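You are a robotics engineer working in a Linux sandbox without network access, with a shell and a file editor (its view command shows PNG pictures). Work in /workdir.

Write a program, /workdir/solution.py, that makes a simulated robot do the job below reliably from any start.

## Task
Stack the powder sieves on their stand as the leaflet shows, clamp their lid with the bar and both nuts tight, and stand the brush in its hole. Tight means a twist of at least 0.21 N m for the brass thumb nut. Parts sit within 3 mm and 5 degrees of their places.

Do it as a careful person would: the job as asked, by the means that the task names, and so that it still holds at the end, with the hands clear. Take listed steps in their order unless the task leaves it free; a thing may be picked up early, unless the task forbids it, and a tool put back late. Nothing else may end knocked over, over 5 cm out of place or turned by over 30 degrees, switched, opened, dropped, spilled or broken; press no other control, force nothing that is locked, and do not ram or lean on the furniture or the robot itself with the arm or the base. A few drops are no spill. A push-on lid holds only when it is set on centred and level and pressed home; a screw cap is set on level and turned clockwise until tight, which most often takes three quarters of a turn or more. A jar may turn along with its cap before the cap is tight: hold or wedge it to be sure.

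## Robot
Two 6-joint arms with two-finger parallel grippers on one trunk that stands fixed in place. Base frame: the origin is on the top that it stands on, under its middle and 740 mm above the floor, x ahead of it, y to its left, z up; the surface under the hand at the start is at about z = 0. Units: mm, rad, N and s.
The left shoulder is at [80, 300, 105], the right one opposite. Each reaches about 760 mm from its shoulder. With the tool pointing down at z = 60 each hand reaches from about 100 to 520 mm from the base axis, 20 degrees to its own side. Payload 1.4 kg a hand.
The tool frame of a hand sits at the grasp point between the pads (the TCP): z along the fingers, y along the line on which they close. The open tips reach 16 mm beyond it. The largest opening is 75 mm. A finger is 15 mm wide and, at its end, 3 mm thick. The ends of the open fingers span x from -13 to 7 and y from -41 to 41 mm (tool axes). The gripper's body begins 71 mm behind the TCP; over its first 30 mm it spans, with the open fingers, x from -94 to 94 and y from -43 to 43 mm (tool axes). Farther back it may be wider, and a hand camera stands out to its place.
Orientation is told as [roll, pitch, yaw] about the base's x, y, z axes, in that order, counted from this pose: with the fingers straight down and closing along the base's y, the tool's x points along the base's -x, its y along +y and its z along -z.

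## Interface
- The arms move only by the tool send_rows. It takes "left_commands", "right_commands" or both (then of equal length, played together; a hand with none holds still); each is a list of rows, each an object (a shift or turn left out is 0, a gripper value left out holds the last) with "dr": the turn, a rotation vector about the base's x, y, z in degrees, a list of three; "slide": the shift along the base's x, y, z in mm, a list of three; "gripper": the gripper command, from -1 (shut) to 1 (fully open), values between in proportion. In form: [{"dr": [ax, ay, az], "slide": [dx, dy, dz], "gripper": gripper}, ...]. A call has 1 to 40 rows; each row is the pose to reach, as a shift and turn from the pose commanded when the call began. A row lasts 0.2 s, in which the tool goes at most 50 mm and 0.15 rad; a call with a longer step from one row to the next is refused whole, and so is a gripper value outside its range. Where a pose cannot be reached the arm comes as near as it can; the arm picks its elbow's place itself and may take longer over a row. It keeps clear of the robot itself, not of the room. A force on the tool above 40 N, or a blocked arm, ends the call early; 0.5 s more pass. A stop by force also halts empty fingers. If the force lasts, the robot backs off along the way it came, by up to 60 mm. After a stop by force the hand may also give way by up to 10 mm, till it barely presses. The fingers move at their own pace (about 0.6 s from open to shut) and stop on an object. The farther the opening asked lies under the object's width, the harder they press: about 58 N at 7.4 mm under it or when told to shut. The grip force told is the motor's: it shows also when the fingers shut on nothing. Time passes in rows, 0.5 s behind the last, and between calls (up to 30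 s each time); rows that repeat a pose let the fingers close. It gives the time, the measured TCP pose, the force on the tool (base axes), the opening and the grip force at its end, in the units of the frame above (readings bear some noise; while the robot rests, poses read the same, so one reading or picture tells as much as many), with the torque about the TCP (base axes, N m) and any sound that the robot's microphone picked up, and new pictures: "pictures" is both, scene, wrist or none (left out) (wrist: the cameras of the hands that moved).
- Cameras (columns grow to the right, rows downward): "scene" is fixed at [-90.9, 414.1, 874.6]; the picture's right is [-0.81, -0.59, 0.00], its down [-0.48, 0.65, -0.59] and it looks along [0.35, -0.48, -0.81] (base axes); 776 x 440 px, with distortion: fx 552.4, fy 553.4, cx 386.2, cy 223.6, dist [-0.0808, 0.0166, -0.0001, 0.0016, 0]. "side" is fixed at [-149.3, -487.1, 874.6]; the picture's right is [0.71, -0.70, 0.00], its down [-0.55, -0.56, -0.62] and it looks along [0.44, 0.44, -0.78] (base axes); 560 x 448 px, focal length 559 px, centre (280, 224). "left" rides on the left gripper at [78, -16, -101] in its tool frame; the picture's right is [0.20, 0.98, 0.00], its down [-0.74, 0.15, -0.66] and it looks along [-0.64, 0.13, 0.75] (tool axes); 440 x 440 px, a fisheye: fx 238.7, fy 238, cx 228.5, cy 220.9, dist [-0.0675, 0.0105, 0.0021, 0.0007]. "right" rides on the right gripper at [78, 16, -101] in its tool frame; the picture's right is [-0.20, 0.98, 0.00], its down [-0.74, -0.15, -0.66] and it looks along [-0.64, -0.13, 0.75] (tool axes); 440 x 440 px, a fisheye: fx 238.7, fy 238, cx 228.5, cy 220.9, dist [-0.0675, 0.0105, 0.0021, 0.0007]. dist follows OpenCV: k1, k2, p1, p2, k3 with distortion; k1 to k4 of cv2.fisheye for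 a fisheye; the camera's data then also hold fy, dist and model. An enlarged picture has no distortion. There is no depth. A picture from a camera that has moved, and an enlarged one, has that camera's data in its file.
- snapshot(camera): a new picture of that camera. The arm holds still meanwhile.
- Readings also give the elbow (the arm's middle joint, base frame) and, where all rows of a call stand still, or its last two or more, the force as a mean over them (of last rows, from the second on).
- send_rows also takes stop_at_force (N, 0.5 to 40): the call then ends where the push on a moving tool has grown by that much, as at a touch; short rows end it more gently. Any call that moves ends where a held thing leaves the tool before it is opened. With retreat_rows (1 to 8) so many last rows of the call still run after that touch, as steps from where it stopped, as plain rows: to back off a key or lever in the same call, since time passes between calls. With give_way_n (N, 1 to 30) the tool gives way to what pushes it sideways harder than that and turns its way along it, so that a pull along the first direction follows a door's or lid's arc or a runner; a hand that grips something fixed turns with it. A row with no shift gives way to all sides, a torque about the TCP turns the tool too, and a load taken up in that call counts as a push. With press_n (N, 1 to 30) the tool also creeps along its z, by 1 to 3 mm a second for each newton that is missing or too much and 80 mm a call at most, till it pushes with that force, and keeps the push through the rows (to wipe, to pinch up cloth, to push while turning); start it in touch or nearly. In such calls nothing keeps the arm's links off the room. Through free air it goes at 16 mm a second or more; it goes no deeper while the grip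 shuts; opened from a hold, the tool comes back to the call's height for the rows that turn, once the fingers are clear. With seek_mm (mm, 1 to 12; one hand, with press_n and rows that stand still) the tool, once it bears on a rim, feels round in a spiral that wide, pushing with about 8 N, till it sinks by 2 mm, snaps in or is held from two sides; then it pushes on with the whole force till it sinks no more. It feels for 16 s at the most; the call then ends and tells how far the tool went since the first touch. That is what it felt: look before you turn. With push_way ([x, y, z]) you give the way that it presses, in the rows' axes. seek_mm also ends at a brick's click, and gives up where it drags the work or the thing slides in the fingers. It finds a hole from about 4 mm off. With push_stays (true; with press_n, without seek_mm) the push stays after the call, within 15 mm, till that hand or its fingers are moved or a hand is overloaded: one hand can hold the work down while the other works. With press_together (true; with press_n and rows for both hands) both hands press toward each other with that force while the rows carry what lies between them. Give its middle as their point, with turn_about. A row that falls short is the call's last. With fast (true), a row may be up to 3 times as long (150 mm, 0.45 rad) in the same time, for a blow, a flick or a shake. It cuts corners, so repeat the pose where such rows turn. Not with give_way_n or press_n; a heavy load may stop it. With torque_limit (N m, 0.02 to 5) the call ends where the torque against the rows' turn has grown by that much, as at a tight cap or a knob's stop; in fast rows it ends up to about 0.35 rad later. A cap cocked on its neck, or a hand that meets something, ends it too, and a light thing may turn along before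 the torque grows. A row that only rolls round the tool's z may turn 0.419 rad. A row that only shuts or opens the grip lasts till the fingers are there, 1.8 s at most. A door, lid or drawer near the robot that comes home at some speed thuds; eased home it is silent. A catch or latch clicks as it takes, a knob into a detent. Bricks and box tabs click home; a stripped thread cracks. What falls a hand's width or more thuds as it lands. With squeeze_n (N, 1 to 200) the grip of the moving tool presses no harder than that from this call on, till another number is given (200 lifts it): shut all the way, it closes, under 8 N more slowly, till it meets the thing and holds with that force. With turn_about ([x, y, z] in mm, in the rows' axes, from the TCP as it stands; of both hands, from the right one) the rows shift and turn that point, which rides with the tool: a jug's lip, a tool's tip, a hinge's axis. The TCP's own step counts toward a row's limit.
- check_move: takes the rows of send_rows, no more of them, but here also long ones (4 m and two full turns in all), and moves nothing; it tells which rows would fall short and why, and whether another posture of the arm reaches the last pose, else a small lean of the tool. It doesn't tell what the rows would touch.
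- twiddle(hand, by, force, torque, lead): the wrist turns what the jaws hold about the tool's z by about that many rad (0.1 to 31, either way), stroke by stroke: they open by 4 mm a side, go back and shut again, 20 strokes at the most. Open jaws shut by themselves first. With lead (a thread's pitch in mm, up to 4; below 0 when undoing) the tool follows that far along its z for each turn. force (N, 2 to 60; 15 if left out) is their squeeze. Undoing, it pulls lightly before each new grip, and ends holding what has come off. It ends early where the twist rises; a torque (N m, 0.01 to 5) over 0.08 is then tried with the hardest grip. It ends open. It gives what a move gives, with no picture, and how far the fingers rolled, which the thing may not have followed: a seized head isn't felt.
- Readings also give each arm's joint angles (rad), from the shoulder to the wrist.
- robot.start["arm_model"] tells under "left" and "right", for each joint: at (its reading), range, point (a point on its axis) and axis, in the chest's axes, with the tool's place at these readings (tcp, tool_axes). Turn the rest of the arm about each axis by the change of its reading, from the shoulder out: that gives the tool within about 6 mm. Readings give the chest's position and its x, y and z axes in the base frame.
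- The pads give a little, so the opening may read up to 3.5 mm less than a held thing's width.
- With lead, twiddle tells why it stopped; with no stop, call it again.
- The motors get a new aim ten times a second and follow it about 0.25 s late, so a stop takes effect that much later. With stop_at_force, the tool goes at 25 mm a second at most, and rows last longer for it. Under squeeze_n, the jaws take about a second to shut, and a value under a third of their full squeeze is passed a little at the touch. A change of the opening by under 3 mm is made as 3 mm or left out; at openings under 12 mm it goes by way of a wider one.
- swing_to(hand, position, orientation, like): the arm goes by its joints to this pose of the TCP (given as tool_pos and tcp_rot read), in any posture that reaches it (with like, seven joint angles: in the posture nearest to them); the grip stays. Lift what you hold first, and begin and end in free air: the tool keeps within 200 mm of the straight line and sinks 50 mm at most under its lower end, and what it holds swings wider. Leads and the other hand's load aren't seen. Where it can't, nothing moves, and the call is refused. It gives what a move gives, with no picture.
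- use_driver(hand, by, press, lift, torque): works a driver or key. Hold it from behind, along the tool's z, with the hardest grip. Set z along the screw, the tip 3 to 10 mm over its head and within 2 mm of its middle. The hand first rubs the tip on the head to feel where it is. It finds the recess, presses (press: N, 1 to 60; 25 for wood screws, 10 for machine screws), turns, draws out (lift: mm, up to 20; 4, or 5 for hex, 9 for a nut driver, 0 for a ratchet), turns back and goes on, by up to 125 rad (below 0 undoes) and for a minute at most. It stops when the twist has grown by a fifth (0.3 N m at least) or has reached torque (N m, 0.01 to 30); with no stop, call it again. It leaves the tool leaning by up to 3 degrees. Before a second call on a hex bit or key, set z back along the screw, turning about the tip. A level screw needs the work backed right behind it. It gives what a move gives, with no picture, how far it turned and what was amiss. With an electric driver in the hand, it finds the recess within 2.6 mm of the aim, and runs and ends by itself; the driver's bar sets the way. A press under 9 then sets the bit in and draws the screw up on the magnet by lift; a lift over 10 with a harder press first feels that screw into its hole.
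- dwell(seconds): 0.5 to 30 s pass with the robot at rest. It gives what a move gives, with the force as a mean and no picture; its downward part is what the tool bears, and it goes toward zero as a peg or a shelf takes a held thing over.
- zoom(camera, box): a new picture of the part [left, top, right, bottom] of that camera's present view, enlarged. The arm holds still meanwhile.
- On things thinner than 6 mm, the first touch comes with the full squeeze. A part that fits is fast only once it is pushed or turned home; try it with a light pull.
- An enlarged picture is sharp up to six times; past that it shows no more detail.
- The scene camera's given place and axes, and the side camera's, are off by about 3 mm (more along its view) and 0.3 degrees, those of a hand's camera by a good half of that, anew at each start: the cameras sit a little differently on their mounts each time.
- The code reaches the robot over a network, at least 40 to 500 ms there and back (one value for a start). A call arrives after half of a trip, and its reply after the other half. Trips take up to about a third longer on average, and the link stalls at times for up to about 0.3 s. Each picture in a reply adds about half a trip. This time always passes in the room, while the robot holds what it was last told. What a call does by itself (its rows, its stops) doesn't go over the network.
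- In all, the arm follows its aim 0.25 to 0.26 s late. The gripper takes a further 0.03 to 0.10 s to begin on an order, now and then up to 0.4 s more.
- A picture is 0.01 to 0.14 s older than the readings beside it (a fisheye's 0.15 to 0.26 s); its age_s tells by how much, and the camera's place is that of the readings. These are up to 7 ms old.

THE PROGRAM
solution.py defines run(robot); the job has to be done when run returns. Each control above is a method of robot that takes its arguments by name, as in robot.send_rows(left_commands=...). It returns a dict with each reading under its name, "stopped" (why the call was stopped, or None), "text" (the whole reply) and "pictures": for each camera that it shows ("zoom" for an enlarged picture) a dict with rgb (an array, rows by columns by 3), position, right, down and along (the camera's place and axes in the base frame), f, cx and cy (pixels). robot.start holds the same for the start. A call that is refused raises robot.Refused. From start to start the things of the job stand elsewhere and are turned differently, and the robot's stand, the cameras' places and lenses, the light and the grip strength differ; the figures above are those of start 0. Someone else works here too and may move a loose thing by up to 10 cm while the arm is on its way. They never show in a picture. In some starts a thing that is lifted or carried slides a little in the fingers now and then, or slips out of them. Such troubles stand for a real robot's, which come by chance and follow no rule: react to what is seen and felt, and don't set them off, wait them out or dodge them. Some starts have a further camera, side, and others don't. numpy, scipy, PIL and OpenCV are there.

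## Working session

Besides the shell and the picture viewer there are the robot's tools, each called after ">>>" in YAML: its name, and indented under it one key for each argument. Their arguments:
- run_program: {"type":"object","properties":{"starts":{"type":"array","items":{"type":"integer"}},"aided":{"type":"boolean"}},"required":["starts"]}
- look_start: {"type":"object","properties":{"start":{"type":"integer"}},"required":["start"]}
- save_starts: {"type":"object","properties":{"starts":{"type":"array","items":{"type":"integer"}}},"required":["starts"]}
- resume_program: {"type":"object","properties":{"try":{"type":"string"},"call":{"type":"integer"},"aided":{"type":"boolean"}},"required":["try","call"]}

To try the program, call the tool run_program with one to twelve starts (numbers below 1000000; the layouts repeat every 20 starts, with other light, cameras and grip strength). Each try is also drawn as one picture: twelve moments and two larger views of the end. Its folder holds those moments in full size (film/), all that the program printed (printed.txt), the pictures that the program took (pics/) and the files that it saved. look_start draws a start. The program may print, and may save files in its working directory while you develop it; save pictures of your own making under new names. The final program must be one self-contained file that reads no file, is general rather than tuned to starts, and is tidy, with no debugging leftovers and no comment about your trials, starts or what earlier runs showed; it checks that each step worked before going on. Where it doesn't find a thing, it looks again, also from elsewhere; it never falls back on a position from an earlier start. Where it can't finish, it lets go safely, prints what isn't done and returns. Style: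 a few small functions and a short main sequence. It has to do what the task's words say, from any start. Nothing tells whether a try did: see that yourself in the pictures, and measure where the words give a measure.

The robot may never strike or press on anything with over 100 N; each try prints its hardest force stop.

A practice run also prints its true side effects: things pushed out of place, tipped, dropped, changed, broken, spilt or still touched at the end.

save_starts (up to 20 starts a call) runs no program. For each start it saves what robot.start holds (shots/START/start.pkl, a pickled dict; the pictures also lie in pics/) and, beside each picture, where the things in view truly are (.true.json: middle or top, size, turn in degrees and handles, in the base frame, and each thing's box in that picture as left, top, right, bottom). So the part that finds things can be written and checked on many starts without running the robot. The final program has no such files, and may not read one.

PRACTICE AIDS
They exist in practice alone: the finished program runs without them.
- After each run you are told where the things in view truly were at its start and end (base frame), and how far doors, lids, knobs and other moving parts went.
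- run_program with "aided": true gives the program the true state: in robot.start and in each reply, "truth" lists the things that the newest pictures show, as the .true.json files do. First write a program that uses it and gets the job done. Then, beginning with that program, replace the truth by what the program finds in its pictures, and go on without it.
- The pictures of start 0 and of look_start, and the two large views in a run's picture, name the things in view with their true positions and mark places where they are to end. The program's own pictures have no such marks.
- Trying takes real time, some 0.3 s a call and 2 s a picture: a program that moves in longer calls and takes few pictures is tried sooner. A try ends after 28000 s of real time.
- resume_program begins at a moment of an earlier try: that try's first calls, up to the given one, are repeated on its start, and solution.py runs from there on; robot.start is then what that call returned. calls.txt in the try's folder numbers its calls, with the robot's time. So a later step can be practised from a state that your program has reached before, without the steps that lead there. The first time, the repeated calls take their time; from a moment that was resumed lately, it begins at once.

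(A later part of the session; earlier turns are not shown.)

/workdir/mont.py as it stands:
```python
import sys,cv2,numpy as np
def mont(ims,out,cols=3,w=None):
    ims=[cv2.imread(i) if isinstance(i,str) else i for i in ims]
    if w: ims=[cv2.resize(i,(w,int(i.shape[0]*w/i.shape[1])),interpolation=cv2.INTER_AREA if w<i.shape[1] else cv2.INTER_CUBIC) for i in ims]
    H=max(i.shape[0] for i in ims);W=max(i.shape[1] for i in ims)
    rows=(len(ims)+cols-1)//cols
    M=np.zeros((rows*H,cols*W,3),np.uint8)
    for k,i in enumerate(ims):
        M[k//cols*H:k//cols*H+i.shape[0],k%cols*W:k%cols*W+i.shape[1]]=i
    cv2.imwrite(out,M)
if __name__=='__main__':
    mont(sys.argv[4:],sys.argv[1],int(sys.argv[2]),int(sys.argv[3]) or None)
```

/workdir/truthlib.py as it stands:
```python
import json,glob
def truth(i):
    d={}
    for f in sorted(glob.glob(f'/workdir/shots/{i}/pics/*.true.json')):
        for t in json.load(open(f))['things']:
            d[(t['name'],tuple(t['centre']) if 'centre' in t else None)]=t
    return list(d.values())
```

```bash
cd /workdir && cat dev_common.py devlib.py build.sh t20.py; ls; ls runs | tail -20; nproc; free -g
```

```text
# ======== dev
import pickle, os, traceback, time
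np.set_printoptions(precision=1,suppress=True,linewidth=190)
OUT=open('log.txt','w')
VIEWS=[]; G={'calls':0,'truth':[],'clock':0,'S':np.zeros(3)}
def log(*a): print(*a,file=OUT,flush=True)
def now(): return '[t%.0f c%d cpu%.0f %s]'%(G['clock'],G['calls'],time.process_time(),time.strftime('%H:%M'))
def vec(T): return np.r_[T[:3,3],np.degrees(rotvec(T[:3,:3]))]
class Proxy:
    def __init__(s,r): s.r=r; s.start=r.start; s.Refused=r.Refused
    def __getattr__(s,n):
        def f(**k):
            G['calls']+=1
            try: rep=getattr(s.r,n)(**k)
            except s.r.Refused as e: log('  REFUSED',n,str(e)[:200]); raise
            if n in('zoom','snapshot'): G['truth']=rep.get('truth') or []
            G['clock']=rep.get('clock',G['clock'])
            return rep
        return f
def keep(v,tag,items=()):
    im=v.lens['rgb'][:,:,::-1].copy()
    im[v.depth<9e3]=im[v.depth<9e3]*.8+(30,0,0)
    for shape,T in items:
        for p in v.outline(shape,T)[1]: cv2.circle(im,(int(p[0]*16),int(p[1]*16)),10,(255,0,255),-1,cv2.LINE_AA,4)
    n=len(VIEWS); VIEWS.append(tag); cv2.imwrite('o%03d_%s.jpg'%(n,tag),im,[1,80])
    pickle.dump((tag,{k:x for k,x in v.lens.items() if k!='rgb'},cv2.imencode('.png',v.lens['rgb'])[1],v.camera,[i[1] for i in items],cv2.imencode('.png',np.uint16(v.depth))[1],[tuple(p) for p in G['room'].stack] if 'room' in G else []),open('o%03d_%s.pkl'%(n,tag),'wb')); return n
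NAMES={'steel sieve pan':'pan','sieve lid':'lid','clamp bar':'bar','sieve brush':'brush','brass thumb nut':'nut','sieve stand':'stand'}
def short(t): return NAMES.get(t['name'],t['name'].split()[0] if 'powder' in t['name'] else None)
def tagof(shape): return {id(SIEVE):'sieve',id(LID):'lid',id(NUT):'nut',id(BAR):'bar',id(BRUSH):'brush'}.get(id(shape),'stand')
def truly(tag,at=None):
    c=[(short(t),np.array(t['centre'])-G['S']-(0,-15*(tag=='stand'),t['size'][2]/2),t['tilt'],t['yaw']) for t in G['truth'] if short(t)==tag or tag=='sieve' and short(t) in SIEVES]
    if not c: return ''
    n,p,ti,y=min(c,key=lambda c:0 if at is None else norm(c[1]-at)); return 'TRUE %s %s t%d y%d'%(n,p,ti,y)
def note(a): return [l for l in a.reply['text'].split('\n') if not l.startswith(('left','right','chest','clock','truth')) and l]
_send=Arm.send
def _logged(self,*a,**k):
    try: return _send(self,*a,**k)
    finally:
        if note(self): log('  NOTE',self.side,str(note(self))[:300],'F',self.force,'gap',self.gap,'at',self.tool()[:3,3],now())
        if 'torque_limit' in k: log('   stroke',self.side,vec(self.tool()@inv(grasp(BY_FLATS,STROKE_LEAN))),'F',self.force,self.reply[self.side+'_moment'],self.gap)
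Arm.send=_logged
_grip=Arm.grip
def _g(self,gap,**k):
    _grip(self,gap,**k)
    if k.get('squeeze_n')==200: log('   grip',self.gap,self.reply[self.side+'_grasp_force'],'F',self.force)
Arm.grip=_g
_search=View.search
def _s(self,shape,T,slack,frame=None,tries=8):
    T2,share=_search(self,shape,T,slack,frame,tries); F=T if frame is None else frame
    if self.lens.get('model')!='fisheye':
        n=keep(self,G['eye'][0]+tagof(shape),[(shape,T2)])
        log('   see',n,G['eye'][0],tagof(shape),'d',vec(inv(F)@T2@inv(T)@F),'%.2f'%share,'at',T2[:3,3],'t%.0f'%tilt(T2),truly(tagof(shape),T2[:3,3]))
    return T2,share
View.search=_s
_look=Arm.look
def _l(self,points=None,margin=0):
    G['eye']=self.side; v=_look(self,points,margin)
    if points is None: log(' view',keep(v,self.side[0]+'wide'),self.side,self.tool()[:3,3],now())
    return v
Arm.look=_l
_learn=Arm.learn
def _le(self):
    T=self.tool(); d=vec(T)-vec(inv(self.drift)@T); _learn(self); log('  learn',self.side,d[:3],'off',np.degrees(self.offsets),self.base+G['S'])
Arm.learn=_le
def wrap(name,after):
    f=globals()[name]
    def g(*a,**k):
        r=f(*a,**k); after(r,*a,**k); return r
    globals()[name]=g
wrap('cross_check',lambda T,room,arm,keys: log('  fused',vec(T),truly(tagof(PARTS[arm.load].shape),T[:3,3]),'F',arm.force))
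wrap('pick_out',lambda r,room,*a: log('  lost',room.lost()))
wrap('plan',lambda p,room,name,T,route: log(' plan',name,T[:3,3],'t%.0f'%tilt(T),'route' if route else 'relay',p and (p.arm.side,p.grip.spot,p.lean,int(vec(p.start.end)[5]),len(p.start.way),int(p.start.ease),p.goal and (int(vec(p.goal.end)[5]),len(p.goal.way),int(p.goal.ease))),now()))
wrap('let_go',lambda r,room,arm: log('  let go',now()))
wrap('watch',lambda r,room,arm,p,o: log('  watch from',(arm.other.tool()@arm.mount)[:3,3]-p,now()))
wrap('check_stand',lambda r,room: log('  stand',vec(room.stand),now()))
_ways=Room.ways
def _w(self,arm,ends,wish):
    if wish<25: log('  tight way',arm.side,wish,self.clearances(arm,ends,arm.gap).astype(int).tolist(),now())
    return _ways(self,arm,ends,wish)
Room.ways=_w
_print=print
def print(*a,**k):
    if k: return _print(*a,**k)
    _print(*a); log('PRINT',*a,now()); log('    ',' < '.join('%s'%f.name for f in traceback.extract_tb(__import__('sys').exc_info()[2])[::-1]))
_persist=persist
def persist(room,step,name):
    G['room']=room
    try: save(room,name.replace(' ','_'))
    except Exception: log(traceback.format_exc())
    _persist(room,step,name); log('DONE',name,now())
def save(room,tag):
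    ds=[{k:(tuple(v) if k=='manner' and v else v) for k,v in a.__dict__.items() if k not in('robot','other')} for a in room.arms]
    pickle.dump((G['S'],ds,{k:([tuple(p) for p in v] if k=='stack' else {n:l[1:] for n,l in v.items()} if k=='looks' else v) for k,v in room.__dict__.items() if k not in('arms','robot')}),open('state_%s.pkl'%tag,'wb')); log('SAVED',tag,now())
def restore(robot,path):
    G['S'],ds,rd=pickle.load(open('/workdir/runs/'+path,'rb')); room=Room.__new__(Room); room.arms=[]; room.robot=robot
    for d in ds:
        a=Arm.__new__(Arm); a.__dict__.update(d); a.robot=robot; a.manner=a.manner and Grip(*a.manner); room.arms.append(a)
    room.arms[0].other,room.arms[1].other=room.arms[1],room.arms[0]
    room.__dict__.update(rd); room.stack=[Prism(*p) for p in room.stack]; room.looks={n:(PARTS[n].shape,*l) for n,l in room.looks.items()}; G['room']=room
    return room
_run=run
def run(robot):
    robot=Proxy(robot); G['truth']=tr=robot.start.get('truth',[])
    if tr: G['S']=np.array([t['centre'] for t in tr if t['name']=='sieve stand'][0])*[1,1,0]+[0,15,0]
    log('S',G['S'],[(short(t),*(np.array(t['centre'])-G['S']).astype(int).tolist()) for t in tr if short(t)])
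    try: _run(robot)
    except Exception: log(traceback.format_exc()); _print('CRASH',traceback.format_exc()[-200:])
    finally: log('END',now())
import pickle,sys,glob,json
exec(''.join(open(f).read() for f in sorted(glob.glob('/workdir/src/*.py'))))
from mont import mont
np.set_printoptions(precision=2,suppress=True,linewidth=170)
def show(v,items,s=2,r=12):
    im=cv2.resize(v.lens['rgb'][:,:,::-1],None,fx=s,fy=s,interpolation=cv2.INTER_CUBIC).copy()
    for shape,T,*c in items:
        u=v.outline(shape,T)[1]
        for p in (u+.5)*s-.5: cv2.circle(im,(int(p[0]*16),int(p[1]*16)),r,(255,0,255),-1,cv2.LINE_AA,4)
    return im
def loadv(f):
    tag,lens,png,cam,Ts,dep,stack=pickle.load(open(f,'rb')); v=View(dict(lens,rgb=cv2.imdecode(png,1)),cam); v.depth=cv2.imdecode(dep,-1).astype(np.float32); v.Ts=Ts; v.stack=[Prism(*p) for p in stack]; return v
def start_truth(run):
    l=open(run+'/log.txt').readline(); S=np.array(l[3:l.index(']')].split(),float); return S,eval(l[l.index(']')+1:])
#!/bin/bash
cd /workdir; cat src/*.py "$@" > solution.py; python3 -m py_compile solution.py && wc -l solution.py
from devlib import *
import time
from truthlib import truth
NAMES={'steel sieve pan':'pan','sieve lid':'lid','clamp bar':'bar','sieve brush':'brush','brass thumb nut':'nut','sieve stand':'stand'}
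def short(t): return NAMES.get(t['name'],t['name'].split()[0] if 'powder' in t['name'] else None)
def true_things(tr,S):
    d={}
    for t in tr:
        n=short(t)
        if n in(None,'stand'): continue
        c=np.array(t['centre'])-S; h={'nut':16,'bar':8,'brush':97,'lid':25}.get(n,26); R=np.eye(3)
        if n=='bar': R=turn(Z,t['yaw']+90*(t['size'][1]>t['size'][0]))[:3,:3]
        if t['tilt']>6 and n!='brush':
            b,bx,by=(BOARD.distance(c+s-99*Z) for s in (0,X,Y)); R=rot(unit(np.array([b-by,bx-b,0]))*np.radians(t['tilt']))
        if n=='nut': n='left nut' if 'left nut' not in d else 'right nut'
        d[n]=pose(c-R[:,2]*h/2,R)
    return d
class Fake:
    def __init__(s,i): s.start=pickle.load(open(f'shots/{i}/start.pkl','rb'))
    def check_move(s,**k): return {'text':''}
LOG=[]
def _f(self,corners,step=30,**k):
    self.q=np.array(corners[-1]); self.aim=self.chain(self.q)[0]
    if step<30: LOG.append('~%d'%(step-5))
Arm.follow=_f
def setup(i):
    tr=truth(i); S=np.array([t['centre'] for t in tr if t['name']=='sieve stand'][0])*[1,1,0]+[0,15,0]
    room=Room(Fake(i)); room.things=true_things(tr,S)
    if 'right nut' in room.things and room.things['left nut'][1,3]<room.things['right nut'][1,3]: room.things['left nut'],room.things['right nut']=room.things['right nut'],room.things['left nut']
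    for a in room.arms: a.base=-S
    for a in room.arms: a.follow([a.joints(a.home())[0]])
    return room,S
def go(room,a,T,tag):
    try: room.travel(a,T)
    except NoWay as e: LOG.append('!%s:%s'%(tag,str(e)[9:])); a.follow([a.joints(T)[0]])
def fake_take(room,name,p):
    a=p.arm; a.gap=p.grip.free; go(room,a,along(p.start.end,p.start.way)[0]@grasp(p.grip,p.lean),'take')
    del room.things[name]; a.load=name; a.held=inv(grasp(p.grip,p.lean)); a.gap=np.mean(p.grip.gaps)
if __name__=='__main__':
  for i in map(int,sys.argv[1:]):
    room,S=setup(i); t0=time.time(); LOG.clear()
    room.loose=list(room.things)
    for name,part in PARTS.items():
        if name in room.things:
            route=room.route(name); p=plan(room,name,room.things[name],True); LOG.append(' '+name[:5]+':')
            if not p:
                p0=plan(room,name,room.things[name],False)
                if p0: fake_take(room,name,p0); a=p0.arm
                for k,r in enumerate(free_spots(room)[:20] if p0 else []):
                    b=approaches(room,a,inv(a.held),pose(r),FROM_ABOVE,ROUND,p0.grip.free,[name])
                    p=b and plan(room,name,b[0][1],True)
                    if p:
                        LOG.append('RELAY%d(%s%d,%d)'%(k,p0.arm.side[0],p0.lean,p0.grip.spot[1])); go(room,a,a.carrying(b[0][1]@lift(45)),'down')
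                        a.load=None; room.things[name]=b[0][1]; go(room,a,a.home(),'park0'); break
            LOG.append('%s%d'%(p.arm.side[0],p.lean) if p else 'NONE')
            if p:
                a=p.arm; fake_take(room,name,p); P=a.carrying(along(p.goal.end,[*p.goal.way,(0,0,0)])); go(room,a,P[0],'put')
                try:
                    pt=p.goal.end[:3,3]+route.hover*Z; watch(room,a,pt,P); r1=pt-(a.other.tool()@a.other.mount)[:3,3]; r2=pt-(P[-1]@a.mount)[:3,3]
                    LOG.append('<%d,%d,%d>'%(np.degrees(np.arccos(unit(r1[:2])@unit(r2[:2]))),norm(r1),-np.degrees(np.arcsin(unit(r1)[2]))))
                except Trouble: LOG.append('<NOWATCH>')
                a.load=None; a.gap=p.grip.free; room.things[name]=p.goal.end
                try: room.park(*room.arms)
                except NoWay:
                    LOG.append('!park')
                    for a in room.arms: a.follow([a.joints(a.home())[0]])
            room.things.pop(name,0); room.loose.remove(name)
        room.stack+=part.route.prisms
    print(i,S[:2],''.join(LOG),'%.0fs'%(time.time()-t0),flush=True)
__pycache__
ana.py
bak
build.sh
common.py
dev_common.py
dev_exp.py
dev_exp_lidbar.py
dev_first.py
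dev_job.py
dev_place.py
dev_survey.py
dev_util.py
devlib.py
dims.py
exp.py
kin.py
last.sh
mont.py
pics
runs
shots
solution.py
src
src_old
start0
t1.py
t10.py
t11.py
t12.py
t13.py
t14.py
t15.py
t16.py
t17.py
t18.py
t19.py
t2.py
t20.py
t21.py
t22.py
t23.py
t24.py
t25.py
t26.py
t27.py
t28.py
t29.py
t3.py
t30.py
t4.py
t5.py
t6.py
t7.py
t8.py
t9.py
truthlib.py
v
vis.py
027_start0
027_start4
027_start6
027_start8
028_start0
028_start19
028_start4
028_start6
029_start0
029_start12
029_start19
029_start4
029_start6
029_start7
030_start0
030_start12
030_start19
030_start4
030_start6
030_start7
2
               total        used        free      shared  buff/cache   available
Mem:               3           0           3           0           0           3
Swap:              0           0           0
```

```bash
cd /workdir/runs && for s in 4 7 19; do echo "=== $s"; n=$(grep -n REFUSED 030_start$s/log.txt | head -1 | cut -d: -f1); sed -n "$((n-14)),$((n+4))p" 030_start$s/log.txt | cut -c1-260; done
```

```text
=== 4
   stroke left [ -5.7  77.1 197.2   3.    4.5 -87.4] F [-0.2  2.   0.8] [-0.06, 0.03, -0.02] 0.0
PRINT tightening the nuts: stopped in row 18 (left hand): the held thing left the tool; the commanded pose is now the measured one [t2498 c1627 cpu188 23:46]
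     send < _logged < follow < swing < stroke < tighten < persist
 view 395 left [-102.2   -1.6  221.1] [t2524 c1642 cpu189 23:47]
   see 396 l stand d [-1.   0.5  0.8 -0.   0.  -0.2] 0.86 at [-1.   0.9  1.3] t0 TRUE stand [ 0.   1.  11.5] t0 y-90
  stand [0. 0. 0. 0. 0. 0.] [t2524 c1643 cpu190 23:47]
   see 397 l nut d [-0.3  1.8 -7.4 -0.1  0.1 -8.7] 0.80 at [  1.   56.5 207.6] t0 TRUE nut [  0.  56. 208.] t0 y-69
   see 398 l nut d [-0.   0.1  0.2  0.  -0.   0.2] 0.73 at [  1.2  56.6 207.8] t0 TRUE nut [  0.  56. 208.] t0 y-69
   see 399 l nut d [-0.5 -1.   0.  -0.   0.  -8.2] 0.72 at [  0.1  56.2 207.8] t0 TRUE nut [  0.  56. 208.] t0 y-69
   see 400 l nut d [-0.1  0.8 -0.5 -0.2 -0.2  5.6] 0.70 at [  0.9  56.3 207.3] t0 TRUE nut [  0.  56. 208.] t0 y-69
   see 401 r nut d [ 0.6 -0.2 -7.5  0.  -0.1  8.9] 0.75 at [  0.6 -54.7 207.5] t0 TRUE nut [ -1. -54. 208.] t0 y-51
   see 402 r nut d [-0.1 -1.   0.5 -0.1  0.  -0.6] 0.73 at [  1.4 -55.4 208. ] t0 TRUE nut [ -1. -54. 208.] t0 y-51
   see 403 r nut d [-0.7  1.5 -0.1 -0.1 -0.1  9. ] 0.73 at [ -0.2 -54.7 207.9] t0 TRUE nut [ -1. -54. 208.] t0 y-51
   see 404 r nut d [-0.5 -1.6 -0.6  0.1 -0.4 -6.1] 0.72 at [  1.4 -55.2 207.4] t0 TRUE nut [ -1. -54. 208.] t0 y-51
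  REFUSED send_rows row 3 steps farther than a row can; nothing moved
   stroke right [  0.6 -56.7 205.6  -0.2   0.4  90. ] F [2.8 1.8 3.4] [-0.06, 0.09, 0.07] 27.4
PRINT tightening the nuts: row 3 steps farther than a row can; nothing moved [t2614 c1707 cpu192 23:49]
     _answer < call < f < send < _logged < follow < swing < stroke < tighten < persist
  REFUSED send_rows row 3 steps farther than a row can; nothing moved
=== 7
   see 395 l nut d [  0.2  -0.5   1.5  -0.1  -0.7 -14.8] 0.63 at [  2.2  56.  207.7] t1 TRUE nut [  1.  56. 207.] t0 y-28
   see 396 l nut d [-0.2 -0.   1.3  0.1  0.8 12.9] 0.63 at [ -0.6  55.9 208. ] t1 TRUE nut [  1.  56. 207.] t0 y-28
   stroke left [  2.6  56.4 208.   -0.3  -0.  -88.7] F [-4.5  2.2 -4.1] [-0.05, -0.01, 0.09] 26.3
   stroke left [  2.9  53.9 207.8  -1.   -0.4 -88.7] F [-4.6  0.4 -6.2] [-0.09, 0.08, 0.01] 26.3
   stroke left [  2.8  54.6 208.   -0.4  -0.3 -89. ] F [-4.2  1.  -4.1] [-0.02, 0.02, 0.08] 26.5
   stroke left [  3.   54.6 207.4  -0.7  -0.5 -88.9] F [-4.   0.6 -4.3] [0.0, 0.0, 0.12] 26.5
   see 397 l nut d [ 0.   0.2  0.7 -0.2 -0.5 13.9] 0.67 at [  2.4  55.9 207.2] t1 TRUE nut [  1.  56. 207.] t0 y-31
   see 398 l nut d [ 0.1  0.5  1.2  0.1  0.9 12.1] 0.68 at [ -0.5  56.5 208. ] t1 TRUE nut [  1.  56. 207.] t0 y-31
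   stroke left [  3.1  52.8 207.5  -0.8  -0.9 -89.2] F [-4.2 -0.2 -5.7] [-0.09, 0.1, 0.04] 26.5
  NOTE left ['stopped in row 5 (left hand): the torque grew by the amount asked; the commanded pose is now the measured one'] F [-1.1  3.5 -1.1] gap 26.5 at [ -6.4  58.3 228.1] [t2633 c1624 cpu183 23:52]
   stroke left [  0.3  55.7 208.1  -1.4  -0.3 -17.7] F [-1.1  3.5 -1.1] [0.01, -0.04, -0.11] 26.5
   stroke right [ -1.4 -54.7 208.1  -1.   -0.1   3. ] F [3.4 2.8 1.9] [-0.16, 0.11, 0.22] 25.5
  NOTE right ['stopped in row 3 (right hand): the torque grew by the amount asked; the commanded pose is now the measured one'] F [-3.5 -0.2  0.4] gap 26.5 at [ -0.8 -63.6 226.9] [t2670 c1640 cpu183 23:53]
   stroke right [  0.3 -56.6 206.8  -1.2  -0.9  85. ] F [-3.5 -0.2  0.4] [0.05, 0.05, -0.08] 26.5
  REFUSED send_rows row 3 steps farther than a row can; nothing moved
   stroke left [ -1.9  56.4 206.4   0.1   0.2  -0.1] F [ 2.  -3.2  1.7] [0.06, 0.17, -0.03] 26.5
PRINT tightening the nuts: row 3 steps farther than a row can; nothing moved [t2700 c1655 cpu183 23:55]
     _answer < call < f < send < _logged < follow < swing < stroke < tighten < persist
 view 399 left [ 73.4 158.3 196.2] [t2728 c1670 cpu184 23:55]
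=== 19
   stroke left [  0.2  56.6 207.8  -0.3   0.9 -88.8] F [-1.3 -0.5  0.5] [0.07, 0.17, 0.08] 25.4
   stroke right [ -1.6 -55.2 208.1  -0.8  -0.3   0.8] F [ 0.4 -2.6 -0.8] [-0.18, 0.05, 0.11] 25.4
   stroke left [  0.6  56.1 206.9  -0.4   0.9 -88.7] F [-2.7 -1.3 -0.4] [0.1, 0.13, 0.14] 25.4
  NOTE right ['stopped in row 12 (right hand): the torque grew by the amount asked; the commanded pose is now the measured one'] F [0.9 3.5 2.9] gap 25.4 at [ -6.7 -59.7 227.6] [t2306 c1370 cpu210 23:38]
   stroke right [ -0.4 -56.6 207.5  -1.1  -0.   29.3] F [0.9 3.5 2.9] [-0.03, -0.01, -0.17] 25.4
   see 332 r nut d [ 0.6 -0.4  0.1  0.  -0.3  8.6] 0.61 at [  0.3 -55.5 207.7] t0 TRUE nut [  0. -54. 208.] t0 y-126
   see 333 r nut d [ 0.2  0.9 -0.5  0.2 -0.6  8.4] 0.68 at [  0.2 -55.1 207.1] t1 TRUE nut [  0. -54. 208.] t0 y-126
   see 334 l nut d [-0.7 -0.1 -0.2 -0.3 -0.5  8.3] 0.69 at [  0.7  56.2 207.3] t1 TRUE nut [  0.  56. 208.] t0 y-156
   see 335 l nut d [0.2 0.2 0.2 0.3 0.1 8.6] 0.67 at [  0.4  55.7 208.1] t0 TRUE nut [  0.  56. 208.] t0 y-156
   stroke left [  0.9  56.6 207.5  -0.1   0.4 -88.3] F [-0.7 -1.2 -0.3] [0.09, 0.1, 0.26] 26.9
  NOTE left ['stopped in row 9 (left hand): the torque grew by the amount asked; the commanded pose is now the measured one'] F [-3.1  2.  -0.5] gap 26.2 at [ -4.1  58.9 228. ] [t2358 c1396 cpu211 23:40]
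   stroke left [  1.4  54.4 207.9  -0.9   0.2 -36.4] F [-3.1  2.  -0.5] [0.07, -0.2, -0.04] 26.2
  NOTE right ['stopped in row 6 (right hand): the torque grew by the amount asked; the commanded pose is now the measured one'] F [-3.  -2.1 -0.3] gap 26.2 at [ -3.2 -62.9 226.8] [t2377 c1405 cpu211 23:41]
   stroke right [ -0.2 -56.4 206.7  -0.9  -0.9  68.2] F [-3.  -2.1 -0.3] [0.07, 0.07, 0.01] 26.2
  REFUSED send_rows row 3 steps farther than a row can; nothing moved
   stroke left [  0.9  56.4 207.   -0.1   0.4   0.8] F [-0.3 -1.3 -0.3] [0.18, 0.02, 0.1] 26.9
PRINT tightening the nuts: row 3 steps farther than a row can; nothing moved [t2404 c1419 cpu211 23:42]
     _answer < call < f < send < _logged < follow < swing < stroke < tighten < persist
 view 336 left [-126.5   18.5  234.1] [t2432 c1434 cpu212 23:42]
```

```bash
cd /workdir/runs && n=$(grep -n "SAVED tightening" 030_start0/log.txt | cut -d: -f1); sed -n "$n,\$p" 030_start0/log.txt | grep -v " see " | cut -c1-200 | head -80; ls 030_start0 | grep -v '^o[0-9]' | head -40
```

```text
SAVED tightening_the_nuts [t1059 c839 cpu137 22:52]
   stroke left [  1.6  56.2 214.7  -0.2   0.5 -89.2] F [-3.   2.1 -0.3] [0.04, 0.04, 0.08] 26.7
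   stroke left [  1.1  56.4 213.7  -0.3   0.6 -89.1] F [-0.5 -1.3 -0.1] [0.05, 0.13, 0.1] 27.0
   stroke left [  1.6  55.7 214.6  -0.5   0.1 -89.1] F [-3.2  1.7 -0.4] [0.0, 0.1, 0.1] 27.2
   stroke right [ -0.3 -56.8 216.1  -0.4   0.5   1.3] F [-1.1 -2.6 -1. ] [-0.17, -0.01, 0.11] 25.4
   stroke left [  1.5  56.3 214.1  -0.3   0.3 -89.4] F [-2.8  1.4  0.3] [-0.04, 0.03, 0.07] 27.0
   stroke right [ -0.1 -56.1 215.1  -0.3   0.3   0.8] F [ 0.8 -1.1 -4.6] [-0.17, 0.1, 0.14] 25.4
   stroke left [  1.6  54.3 215.   -0.6  -0.1 -89.5] F [-3.8  1.6 -0.6] [-0.06, 0.15, 0.11] 25.5
   stroke right [  0.2 -56.4 215.5  -0.2   0.3   0.4] F [1.1 2.6 3. ] [-0.24, 0.14, 0.04] 25.4
   stroke left [  1.4  56.1 213.2  -0.4   0.7 -89.4] F [-1.2 -0.6  0.5] [0.01, 0.12, 0.08] 25.5
   stroke right [  0.5 -55.9 215.2  -0.3   0.2   1.1] F [ 0.7 -1.7 -0.7] [-0.18, 0.11, 0.12] 25.4
   stroke left [  1.6  56.6 214.2  -0.3   0.4 -89.3] F [-1.8 -0.6  0.6] [0.08, 0.07, 0.1] 25.7
   stroke right [ -0.1 -56.  214.3  -0.2   0.3   1.2] F [ 1.  -1.8 -3.1] [-0.19, 0.08, 0.12] 25.5
   stroke right [ -0.1 -55.9 213.8  -0.5  -0.    1. ] F [ 1.  -1.2 -3.9] [-0.2, 0.05, 0.09] 25.4
   stroke left [  1.6  56.7 213.7  -0.1   0.2 -89. ] F [-1.1 -0.1  1.1] [0.04, 0.1, 0.1] 25.7
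   stroke right [  0.1 -56.  214.9  -0.7  -0.1   1.2] F [-0.5 -2.2  0.6] [-0.16, 0.08, 0.09] 25.5
   stroke left [  1.2  55.7 214.6  -0.3   0.3 -89.4] F [-0.2 -0.1  0. ] [0.03, 0.07, 0.09] 25.7
   stroke left [  0.7  55.6 214.   -0.1   0.1 -89.7] F [ 2.4 -2.4  3.3] [0.08, 0.08, 0.07] 26.3
   stroke right [  0.6 -55.8 214.8  -0.6  -0.4   1. ] F [ 0.1 -1.3 -0.5] [-0.15, 0.06, 0.07] 25.4
   stroke left [  1.4  56.6 211.5   0.3   0.5 -89.1] F [-1.4  0.5  0.1] [0.07, 0.03, 0.12] 26.3
   stroke right [ -0.8 -55.7 213.2  -0.4   0.1   0.9] F [ 1.5 -0.7 -4. ] [-0.16, 0.05, 0.12] 25.5
   stroke left [  1.6  55.6 213.2  -0.2   0.3 -89.2] F [-2.6  2.5 -0.2] [0.03, 0.08, 0.12] 26.7
   stroke right [ -0.4 -55.7 212.9  -0.8   0.3   1.1] F [ 1.8 -1.5 -2.9] [-0.18, 0.05, 0.09] 25.4
   stroke left [  1.3  56.6 212.2   0.3   0.4 -89.3] F [-2.7  0.7 -0.4] [0.03, 0.1, 0.09] 27.0
   stroke left [  0.5  56.3 211.5   0.1   0.5 -89.4] F [-0.7  0.7  0.1] [-0.04, 0.12, 0.06] 27.2
   stroke right [  0.  -56.1 213.4  -0.6  -0.1   0.7] F [1.2 3.2 0.7] [-0.26, 0.05, 0.1] 25.4
   stroke left [  0.8  57.  211.4   0.2   0.4 -89.5] F [ 1.9 -1.3  3.3] [0.04, 0.0, 0.11] 27.0
   stroke right [ -0.6 -56.  212.6  -0.6   0.    1.1] F [ 1.7 -2.2  0. ] [-0.2, 0.07, 0.08] 25.4
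   stroke left [  0.3  58.3 210.    0.2   0.7 -88.4] F [ 0.6 -1.   0.2] [0.04, 0.16, 0.13] 25.4
   stroke right [  0.  -55.8 212.8  -0.5  -0.1   0.7] F [ 0.4 -1.4 -0.2] [-0.14, 0.04, 0.08] 25.4
   stroke left [  0.9  56.8 209.8   0.1   0.5 -88.9] F [-2.5  2.2 -0.5] [0.07, 0.11, 0.14] 25.7
   stroke right [  0.5 -55.8 212.1  -0.2  -0.1   1. ] F [-0.2 -1.4 -0.9] [-0.17, 0.05, 0.09] 25.4
   stroke left [  0.5  56.5 211.1   0.1   0.1 -89.2] F [-2.6  3.5  0.1] [-0.04, -0.04, 0.13] 25.7
   stroke right [ -0.6 -56.  211.6  -0.5   0.1   0.8] F [1.4 2.7 2.9] [-0.24, 0.13, 0.1] 25.4
   stroke left [ -0.   56.8 208.7   0.5   0.5 -89.8] F [-1.8  1.5 -0.5] [0.1, -0.01, 0.04] 26.0
   stroke right [ -0.4 -55.4 211.2  -0.4   0.1   0.9] F [ 2.4 -1.3 -2.9] [-0.14, 0.07, 0.09] 25.4
   stroke left [  0.5  56.6 209.9  -0.1   0.4 -89. ] F [-2.8  2.7 -0.1] [0.0, 0.12, 0.15] 25.7
   stroke right [  0.  -55.5 211.4  -0.5   0.3   1.2] F [ 1.4 -1.5 -0.4] [-0.18, 0.04, 0.11] 25.5
   stroke left [  0.5  57.6 209.    0.1   0.4 -89.6] F [-0.1 -1.   2.7] [-0.04, -0.04, 0.04] 25.7
   stroke right [ -0.6 -56.  210.6  -0.6   0.4   1.3] F [ 1.3 -1.6 -1.8] [-0.17, 0.07, 0.08] 25.4
   stroke left [ -0.   57.  209.3   0.1   0.4 -89.1] F [-0.8  1.5  0.1] [0.01, 0.11, 0.1] 25.7
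   stroke right [ -0.9 -55.7 209.4  -0.7   0.3   1.2] F [ 1.8 -2.1 -4.4] [-0.16, 0.1, 0.11] 25.4
   stroke left [  0.   57.  208.9   0.1   0.2 -89.5] F [-3.6  2.7  0.3] [-0.05, -0.06, 0.11] 25.7
   stroke right [ -0.6 -55.9 209.9  -0.8   0.3   1.1] F [ 1.4 -1.7 -5.3] [-0.1, 0.0, 0.09] 25.4
   stroke left [ -0.   57.6 207.9   0.2   0.6 -89.3] F [-0.7  1.6  1.3] [0.05, 0.11, 0.1] 25.6
   stroke right [ -0.9 -55.8 209.5  -0.4   0.2   1.2] F [ 1.5 -2.2 -2.1] [-0.16, 0.11, 0.1] 25.4
   stroke left [  0.6  57.5 207.5   0.2   0.6 -89. ] F [-1.1  0.7  0.1] [0.09, 0.09, 0.09] 26.0
   stroke right [ -0.9 -55.7 209.7  -0.7   0.1   1.1] F [ 0.7 -1.9 -4.2] [-0.2, 0.02, 0.08] 25.4
   stroke left [ -0.   56.9 206.9   0.2   0.6 -89.1] F [-0.1 -1.1 -0.3] [0.07, 0.1, 0.17] 26.3
   stroke right [ -1.1 -55.7 208.8  -1.   -0.    1.4] F [ 1.2 -1.7 -0.1] [-0.14, 0.07, 0.18] 25.4
  NOTE left ['stopped in row 11 (left hand): the torque grew by the amount asked; the commanded pose is now the measured one'] F [-0.2  2.   0.7] gap 26.1 at [ -4.8  62.9 227.9] [t1854 c1163 cpu147 23
   stroke left [ -1.2  56.9 207.8  -0.7   0.5 -57.4] F [-0.2  2.   0.7] [-0.08, -0.1, 0.0] 26.1
  NOTE right ['stopped in row 10 (right hand): the torque grew by the amount asked; the commanded pose is now the measured one'] F [-0.1  1.1  0.9] gap 25.7 at [ -4.9 -60.6 228.2] [t1871 c1170 cpu147 
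   stroke right [  0.7 -56.4 208.1  -1.2  -0.1  40.4] F [-0.1  1.1  0.9] [0.0, 0.06, -0.06] 25.7
  NOTE left ['stopped in row 3 (left hand): the torque grew by the amount asked; the commanded pose is now the measured one'] F [ 0.3  2.6 -1. ] gap 26.1 at [ -5.5  56.7 226.6] [t1896 c1183 cpu147 23:
   stroke left [  1.2  55.  206.5  -1.    0.3 -11.1] F [ 0.3  2.6 -1. ] [0.06, 0.02, -0.11] 26.1
  NOTE right ['stopped in row 3 (right hand): the torque grew by the amount asked; the commanded pose is now the measured one'] F [-2.6  0.4 -0.2] gap 25.6 at [ -0.9 -62.8 226.5] [t1912 c1191 cpu147 2
   stroke right [  0.3 -55.8 206.4  -1.   -0.7  83.4] F [-2.6  0.4 -0.2] [0.03, 0.04, -0.25] 25.6
DONE tightening the nuts [t1948 c1211 cpu148 23:36]
SAVED brush [t1948 c1211 cpu148 23:36]
 plan brush [ 138.8 -287.2    7.1] t1 route ('right', (0, 0, 46), 55, 59, 2, 35, (75, 3, 15)) [t1948 c1212 cpu149 23:36]
   grip 12.6 58.1 F [-1.7  1.1 -0.1]
  watch from [-205.1  124.8   98.4] [t2008 c1247 cpu154 23:37]
  learn left [ 2.6  1.3 -4. ] off [-0.4  0.4  0.2 -3.   0.1 -2.9] [-17.1  -2.    1.6]
  learn right [ 1.4 -1.4 -0.1] off [-0.1 -0.1  0.7  1.9  0.4  1.4] [ 6.3 -0.  -1.5]
  fused [-21.3 -90.   43.1  -0.5  -0.1  75.1] TRUE brush [-22.  -87.   42.5] t3 y-75 F [ 1.3 -1.2  1.8]
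  fused [-22.6 -87.9  34.    0.    0.3  75.8] TRUE brush [-23.  -85.   34.5] t3 y-75 F [2.2 0.3 2.4]
  NOTE right ["stopped in row 15 (right hand): the force on the tool changed by as much as was asked; the commanded pose now lies on the row's line, as far along as the tool got"] F [-2.1 -0.9 -1.5] g
  fused [-22.  -88.5  13.6   0.7  -0.7  74.7] TRUE brush [-21.  -85.   18.5] t3 y-76 F [-2.1 -0.9 -1.5]
  let go [t2052 c1282 cpu159 23:38]
DONE brush [t2066 c1289 cpu162 23:38]
END [t2066 c1289 cpu162 23:38]
calls.txt
film
film.png
log.txt
pics
printed.txt
solution.py
state_bar.pkl
state_black.pkl
state_blue.pkl
state_brush.pkl
state_green.pkl
state_left_nut.pkl
state_lid.pkl
state_pan.pkl
state_red.pkl
state_right_nut.pkl
state_tightening_the_nuts.pkl
state_white.pkl
state_yellow.pkl
```

```bash
cd /workdir/runs && n=$(grep -n "SAVED tightening" 030_start6/log.txt | cut -d: -f1); sed -n "$n,\$p" 030_start6/log.txt | cut -c1-150 | sed -e 's/ d \[[^]]*\]//' | awk 'NR>75 && NR<150' ; grep -il "crack" 030*/log.txt
```

```text
   stroke right [ -2.1 -55.1 208.6  -0.3   0.2  10.9] F [ 1.3 -4.7 -0.7] [-0.18, 0.04, 0.04] 25.3
   stroke left [ -0.5  55.8 208.9  -0.6   0.5 -78.7] F [-1.  -2.6  0.6] [0.04, 0.2, 0.06] 25.4
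   stroke right [ -1.8 -54.6 208.1  -0.    0.3  10.4] F [ 1.5 -5.5 -0.8] [-0.02, 0.06, 0.09] 26.3
   stroke right [ -1.8 -54.7 208.   -0.3   0.3  10.8] F [ 0.7 -3.4  0.5] [-0.09, 0.03, 0.08] 27.0
   stroke left [ -0.4  56.  208.   -0.1   1.  -78.8] F [-0.5 -2.3 -0.1] [0.01, 0.19, 0.05] 25.4
   stroke right [ -2.  -54.5 208.3  -0.2   0.2  10.6] F [ 1.7 -5.2 -2.8] [-0.01, 0.01, 0.07] 27.0
   see 284 r nut 0.67 at [ -1.1 -54.9 208.7] t0 TRUE nut [ -1. -54. 207.] t0 y108
   see 285 r nut 0.63 at [  0.7 -55.4 207.5] t0 TRUE nut [ -1. -54. 207.] t0 y108
   stroke left [ -0.6  56.4 207.8  -0.4   1.  -78.9] F [-1.4 -1.5  0.2] [0.05, 0.2, 0.09] 25.4
   stroke right [ -3.4 -54.9 207.4  -0.    0.5  10.8] F [ 0.8 -4.4 -2.9] [-0.13, -0.04, 0.09] 25.3
   see 286 l nut 0.70 at [ -0.8  55.8 207.6] t0 TRUE nut [ -1.  56. 209.] t0 y124
   see 287 l nut 0.73 at [ -0.4  57.  208.5] t1 TRUE nut [ -1.  56. 209.] t0 y124
  NOTE left ['stopped in row 8 (left hand): the torque grew by the amount asked; the commanded pose is now the measured one'] F [1.  2.2 0.6] gap 25.4
   stroke left [ -0.3  56.6 207.9  -0.9   0.6 -27.1] F [1.  2.2 0.6] [-0.07, -0.04, -0.2] 25.4
   see 288 l nut 0.72 at [  0.3  57.3 207.7] t0 TRUE nut [ -1.  56. 209.] t0 y87
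   see 289 l nut 0.71 at [ -0.2  56.6 207.4] t0 TRUE nut [ -1.  56. 209.] t0 y87
   stroke right [ -3.5 -55.4 205.5  -0.7   1.2  10.9] F [ 0.3 -4.1 -1.9] [-0.03, 0.07, 0.12] 26.4
   stroke right [ -1.8 -55.  207.2  -0.6   0.4  10.9] F [ 0.  -5.9 -0.7] [-0.05, 0.07, 0.15] 27.2
   stroke right [ -3.3 -55.8 205.9  -0.7   0.8  11.1] F [ 0.1 -5.  -2.6] [-0.09, 0.11, 0.18] 25.3
   see 290 r nut 0.62 at [  0.6 -55.3 207.2] t0 TRUE nut [ -1. -54. 206.] t0 y170
   see 291 r nut 0.60 at [  0.8 -55.1 206.7] t0 TRUE nut [ -1. -54. 206.] t0 y170
   stroke right [  2.2 -53.7 207.4   0.4   0.   10.5] F [ 0.7 -4.3 -3.3] [-0.06, -0.02, 0.11] 26.6
  NOTE right ['stopped in row 4 (right hand): the torque grew by the amount asked; the commanded pose is now the measured one'] F [-1.5 -0.7  0.1] gap
   stroke right [  0.1 -55.6 207.4  -0.4  -0.1  76.3] F [-1.5 -0.7  0.1] [0.06, 0.0, -0.12] 25.4
   stroke left [  0.2  54.9 208.6  -1.5  -0.6 -78.5] F [-2.3 -2.9 -0.9] [0.08, 0.11, 0.32] 25.5
   stroke left [  0.2  55.2 208.5  -1.5  -0.4 -78.3] F [-0.9 -5.2  0.4] [0.06, 0.1, 0.37] 25.5
   stroke left [  0.   54.8 208.1  -1.4  -0.6 -78.2] F [-1.9 -4.3  0. ] [0.05, 0.11, 0.31] 25.4
   see 292 l nut 0.72 at [ -0.4  56.6 207.4] t0 TRUE nut [ -1.  56. 209.] t0 y81
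   see 293 l nut 0.70 at [ -0.5  57.  208.5] t1 TRUE nut [ -1.  56. 209.] t0 y81
   stroke left [  0.2  55.  208.7  -1.   -0.6 -78.6] F [-2.1 -2.1  0.1] [0.05, -0.02, 0.34] 25.4
   stroke left [  0.2  55.3 208.8  -1.5  -0.5 -78.7] F [-2.7 -2.2  0.5] [0.02, 0.08, 0.27] 25.4
   stroke left [ -0.2  56.7 207.7  -1.1  -0.4 -78.5] F [-0.7 -5.5 -0.6] [0.1, 0.08, 0.31] 25.3
   stroke left [ -0.7  58.4 206.1  -0.6   0.3 -78.5] F [-0.6 -1.4  0.5] [0.03, 0.06, 0.25] 25.3
   see 294 l nut 0.74 at [ -0.3  56.8 207.4] t0 TRUE nut [ -1.  56. 209.] t0 y80
   see 295 l nut 0.71 at [ -0.3  57.  208.5] t1 TRUE nut [ -1.  56. 209.] t0 y80
   stroke left [  0.5  55.2 208.7  -1.3  -0.9 -78.7] F [-1.2 -4.8 -0.1] [0.08, 0.02, 0.33] 25.4
   stroke left [ -0.1  56.7 208.   -1.2  -0.3 -78.7] F [-3.1 -3.6 -0.3] [0.08, 0.08, 0.19] 25.3
   stroke left [  0.2  56.  208.5  -0.9  -0.5 -78.7] F [-2.2 -3.1  0.2] [-0.03, 0.03, 0.22] 25.4
   stroke left [  0.3  54.5 207.1  -1.2  -0.6 -79. ] F [-0.3 -3.  -0.2] [0.01, 0.09, 0.24] 25.4
   see 296 l nut 0.72 at [ -0.1  57.  207.1] t0 TRUE nut [  0.  56. 209.] t0 y79
   see 297 l nut 0.70 at [ -0.2  57.2 208.3] t1 TRUE nut [  0.  56. 209.] t0 y79
   stroke left [  0.2  55.7 207.9  -1.1  -0.6 -79.1] F [-2.1 -1.6 -1. ] [0.05, -0.02, 0.21] 25.4
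   stroke left [  0.3  54.8 207.8  -1.1  -0.7 -79.1] F [ 2.2 -1.5  2.4] [0.04, 0.1, 0.24] 25.4
   stroke left [  1.   52.6 208.2  -1.6  -1.2 -79.4] F [-2.8 -5.4 -0.3] [0.07, 0.01, 0.26] 25.4
   stroke left [  0.3  54.9 207.1  -1.2  -0.7 -79.3] F [-1.7 -1.9  0.1] [0.04, 0.06, 0.22] 25.4
   see 298 l nut 0.69 at [ -0.7  56.  207.2] t0 TRUE nut [  0.  57. 209.] t0 y78
   see 299 l nut 0.69 at [ -0.1  56.9 208.5] t1 TRUE nut [  0.  57. 209.] t0 y78
   stroke left [  0.4  54.5 207.4  -0.8  -0.9 -79.3] F [-2.2 -2.1 -0.1] [0.02, 0.06, 0.23] 25.4
   stroke left [  0.6  54.4 207.6  -0.5  -1.  -79.3] F [-0.9 -2.8 -0.2] [-0.02, 0.01, 0.24] 25.4
   stroke left [  0.8  53.9 207.4  -0.7  -0.9 -79.5] F [-1.9 -1.1 -0.3] [0.0, 0.05, 0.19] 25.3
   stroke left [  1.1  52.9 207.6  -0.7  -1.2 -79.7] F [-1.9 -6.2  0. ] [0.03, 0.0, 0.24] 25.3
   see 300 l nut 0.72 at [ -0.1  56.7 207.1] t0 TRUE nut [  0.  57. 209.] t0 y78
   see 301 l nut 0.69 at [  0.1  57.  208.3] t1 TRUE nut [  0.  57. 209.] t0 y78
   stroke left [  1.4  51.9 208.6  -1.2  -1.7 -79.8] F [-0.5 -4.3  0.2] [-0.03, 0.11, 0.19] 25.4
  NOTE left ['stopped in row 3 (left hand): the torque grew by the amount asked; the commanded pose is now the measured one'] F [-0.2  0.3  0.6] gap 2
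   stroke left [  0.   56.9 206.7  -0.2   0.1   6.3] F [-0.2  0.3  0.6] [0.08, 0.06, -0.05] 25.8
   stroke left [  0.2  54.  207.6  -0.8  -0.5 -79.7] F [ 3.3 -3.1  0.4] [-0.05, 0.15, 0.16] 25.4
   stroke left [  0.3  55.6 206.9  -0.6  -0.5 -79.5] F [-3.3 -3.2 -0.2] [0.1, -0.03, 0.17] 25.4
   see 302 l nut 0.71 at [ -0.2  56.7 207.2] t0 TRUE nut [  0.  57. 209.] t0 y77
   see 303 l nut 0.69 at [ -0.1  57.2 208.5] t1 TRUE nut [  0.  57. 209.] t0 y77
   stroke left [ -0.1  54.8 208.6  -0.7  -0.7 -79.8] F [-1.6 -1.3 -0.1] [-0.02, 0.05, 0.16] 25.4
   stroke left [  0.4  53.6 208.9  -1.1  -1.2 -79.8] F [ 0.  -2.4  0.6] [-0.07, 0.1, 0.18] 25.3
   stroke left [  0.3  52.3 208.5  -1.2  -1.4 -80.2] F [ 0.6 -0.4 -0.1] [-0.1, 0.07, 0.1] 25.4
   stroke left [ -0.1  58.1 205.9   0.3  -0.4 -79.2] F [-1.6 -0.3 -0.3] [0.05, 0.08, 0.1] 25.5
   see 304 l nut 0.71 at [  0.2  56.7 207.3] t0 TRUE nut [  0.  57. 209.] t0 y77
   see 305 l nut 0.69 at [ -0.1  57.2 208.5] t1 TRUE nut [  0.  57. 209.] t0 y77
   stroke left [  0.5  54.2 209.   -1.   -0.9 -79.8] F [ 2.7 -1.4 -0.2] [-0.02, 0.15, 0.12] 25.4
   stroke left [  0.6  56.  207.9  -0.6  -0.6 -79.7] F [-0.8 -2.8  0.6] [0.01, 0.03, 0.06] 25.4
   stroke left [  1.   53.2 208.3  -1.   -1.1 -79.6] F [ 0.  -5.9  0.3] [0.01, 0.08, 0.09] 25.4
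   stroke left [  0.9  54.  207.1  -0.6  -1.1 -80. ] F [-3.2 -2.5  0. ] [0.03, -0.02, 0.14] 25.4
   see 306 l nut 0.70 at [  0.2  56.7 207.2] t0 TRUE nut [  0.  57. 209.] t0 y76
   see 307 l nut 0.67 at [  0.1  57.2 208.4] t1 TRUE nut [  0.  57. 209.] t0 y76
   stroke left [  0.7  55.  208.1  -0.3  -1.1 -79.9] F [-0.5 -4.  -0.3] [0.02, 0.04, 0.07] 25.5
   stroke left [  0.8  53.8 208.4  -1.   -1.4 -80.1] F [-2.  -4.  -0.5] [0.06, 0.01, 0.12] 25.4
```

```bash
cd /workdir/runs && for s in 0 12; do echo "=== $s"; head -1 030_start$s/log.txt | cut -c1-400; a=$(grep -n "SAVED bar" 030_start$s/log.txt | cut -d: -f1); sed -n "$a,$((a+28))p" 030_start$s/log.txt | cut -c1-190; done
```

```text
=== 0
S [230. -75.   0.] [('pan', -100, -75, 22), ('white', -1, 175, 25), ('blue', 48, -304, 25), ('yellow', 57, 267, 25), ('green', 109, -101, 25), ('red', -130, 176, 13), ('black', 144, -7, 25), ('lid', -36, -175, 25), ('bar', 140, 195, 28), ('brush', 140, -283, 61), ('nut', 81, 143, 20), ('nut', 209, -75, 20), ('stand', 0, -15, 117)]
SAVED bar [t804 c626 cpu104 22:47]
 plan bar [143.2 198.1  16.5] t12 route None [t804 c626 cpu104 22:47]
 plan bar [143.2 198.1  16.5] t12 relay None [t804 c626 cpu105 22:47]
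PRINT bar: it cannot be taken where it lies [t804 c626 cpu105 22:47]
     install < persist
 view 211 left [ 33.  105.3 201.5] [t811 c631 cpu105 22:47]
   see 212 l stand d [-0.2  0.6  1.1  0.1  0.  -0.1] 0.78 at [-3.   0.1  2.9] t1 TRUE stand [ 0.   0.  11.5] t0 y-90
  stand [0. 0. 0. 0. 0. 0.] [t811 c632 cpu105 22:47]
 view 213 left [ 60.9 250.4 237.2] [t815 c637 cpu106 22:47]
   see 214 l bar d [ 0.5  1.8  3.4  5.  -1.1  0.5] 0.79 at [137.9 196.7  22. ] t1 TRUE bar [140. 195.  24.] t0 y-90
  lost []
 plan bar [137.9 196.7  22. ] t1 route ('right', (0, 0, 5), 35, 90, 2, 14, (89, 2, 17)) [t824 c642 cpu109 22:47]
   see 215 r bar d [ 2.2 -4.2  4.2  3.1 -1.6 -0.2] 0.65 at [142.  198.9  26.3] t3 TRUE bar [140. 195.  24.] t0 y-90
   see 216 r bar d [-1.5  1.9  0.7 -1.3  0.7 -0. ] 0.72 at [140.2 197.4  27. ] t1 TRUE bar [140. 195.  24.] t0 y-90
   grip 23.1 58.0 F [3.7 3.9 1.6]
   see 217 r bar d [ 0.6 -0.1  1.7 -0.2 -0.   0.1] 0.68 at [140.1 197.4  70.2] t1 TRUE bar [140. 195.  65.] t0 y-90
  watch from [-204.3  148.2  105.3] [t866 c673 cpu112 22:48]
   see 218 r bar d [ 0.2 -0.  -0.1 -0.3  0.  -0. ] 0.72 at [ -0.6   0.4 254.1] t0 TRUE bar [ -3.  -1. 254.] t1 y-90
   see 219 l stand d [ 2.2 -1.5  4.4 -0.3  0.3  0.1] 0.76 at [ 1.5 -2.2  4.4] t0 TRUE stand [ 0.   0.  11.5] t0 y-90
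  learn left [-3.2  0.5 -4.7] off [-0.4  0.2  0.3 -3.1  0.2 -2.9] [-16.7  -2.2   2.2]
   see 220 r stand d [ 3.2  2.4  2.3  1.2 -0.5 -0. ] 0.76 at [4.3 4.9 2.3] t1 TRUE stand [ 0.   0.  11.5] t0 y-90
  learn right [-1.9  0.7 -2.1] off [-0.2 -0.2  1.   1.7  0.4  1.4] [ 6.4  0.3 -0.6]
   see 221 r bar d [-0.1  0.   0.1 -0.   0.1 -0.1] 0.72 at [  0.1   0.1 233.5] t0 TRUE bar [  2.  -1. 235.] t1 y-90
   see 222 r stand d [-2.6 -1.7  0.3 -0.2  0.3  0.1] 0.80 at [-3.1 -2.1  0.3] t0 TRUE stand [ 0.   0.  11.5] t0 y-90
   see 223 l stand d [-0.   0.3  0.   0.   0.1 -0. ] 0.75 at [-0.2  0.4  0. ] t0 TRUE stand [ 0.   0.  11.5] t0 y-90
   see 224 l bar d [-2.6 -0.2  0.1 -0.5 -0.3 -0.2] 0.79 at [  2.4  -1.1 233.2] t1 TRUE bar [  2.  -1. 235.] t1 y-90
  fused [  1.8  -0.8 233.2  -0.3  -0.5  89.7] TRUE bar [  2.  -1. 235.] t1 y-90 F [2.8 1.7 1.6]
   see 225 r bar d [ 0.2 -0.  -0.1  0.2 -0.1  0.1] 0.72 at [  0.3  -0.  227.1] t0 TRUE bar [  0.   0. 229.] t1 y-90
   see 226 r stand d [ 0.1 -2.3  0.1  0.   0.  -0.2] 0.80 at [ 0.1 -2.3  0.1] t0 TRUE stand [ 0.   0.  11.5] t0 y-90
=== 12
S [280. 125.   0.] [('pan', -121, -295, 13), ('white', 0, 199, 25), ('blue', 194, -247, 25), ('yellow', 76, 307, 23), ('green', 79, -188, 25), ('red', -119, 179, 13), ('black', 99, -44, 25), ('lid', 21, -275, 25), ('bar', 140, 195, 28), ('brush', 140, -283, 61), ('nut', 178, -106, 20), ('nut', 157, -180, 20), ('stand', 0, -15, 117)]
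SAVED bar [t949 c766 cpu119 22:50]
 plan bar [141.1 195.9  24.8] t0 route ('left', (0, 0, 5), 50, 89, 2, 15, (-89, 2, 14)) [t949 c767 cpu120 22:50]
   see 233 l bar d [ 2.2  8.5 -2.3  1.4 -0.3  0.2] 0.76 at [132.6 198.2  22.4] t1 TRUE bar [140. 195.  24.] t0 y-90
   see 234 l bar d [-1.  -0.7  0.5  0.2  0.2 -0.2] 0.75 at [133.3 197.2  22.9] t1 TRUE bar [140. 195.  24.] t0 y-90
   grip 23.0 52.7 F [0.7 0.4 1.6]
   see 235 l bar d [ 0.   0.2 -0.5  0.5 -0.2 -0.3] 0.55 at [134.6 197.1  66.4] t2 TRUE bar [140. 195.  67.] t0 y-90
PRINT bar: there is no room for the hand [t973 c787 cpu121 22:50]
     travel < put < install < persist
PRINT bar: there is no place to lay it down [t973 c787 cpu125 22:50]
     set_down < clear_hands < persist
PRINT bar: there is no place to lay it down [t973 c787 cpu129 22:50]
     set_down < clear_hands < persist
PRINT bar: there is no place to lay it down [t973 c787 cpu133 22:51]
     set_down < clear_hands < persist
PRINT bar: there is no place to lay it down [t973 c787 cpu137 22:51]
     set_down < clear_hands < persist
PRINT bar: there is no place to lay it down [t973 c787 cpu141 22:51]
     set_down < clear_hands < persist
PRINT bar: there is no place to lay it down [t973 c787 cpu145 22:51]
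     set_down < clear_hands < persist
PRINT bar: there is no place to lay it down [t973 c787 cpu148 22:51]
     set_down < clear_hands < persist
PRINT bar: there is no place to lay it down [t973 c787 cpu151 22:51]
     set_down < clear_hands < persist
PRINT bar: there is no place to lay it down [t973 c787 cpu154 22:51]
     set_down < clear_hands < persist
PRINT bar: there is no place to lay it down [t973 c787 cpu158 22:51]
     set_down < clear_hands < persist
PRINT bar: there is no place to lay it down [t973 c787 cpu162 22:51]
```

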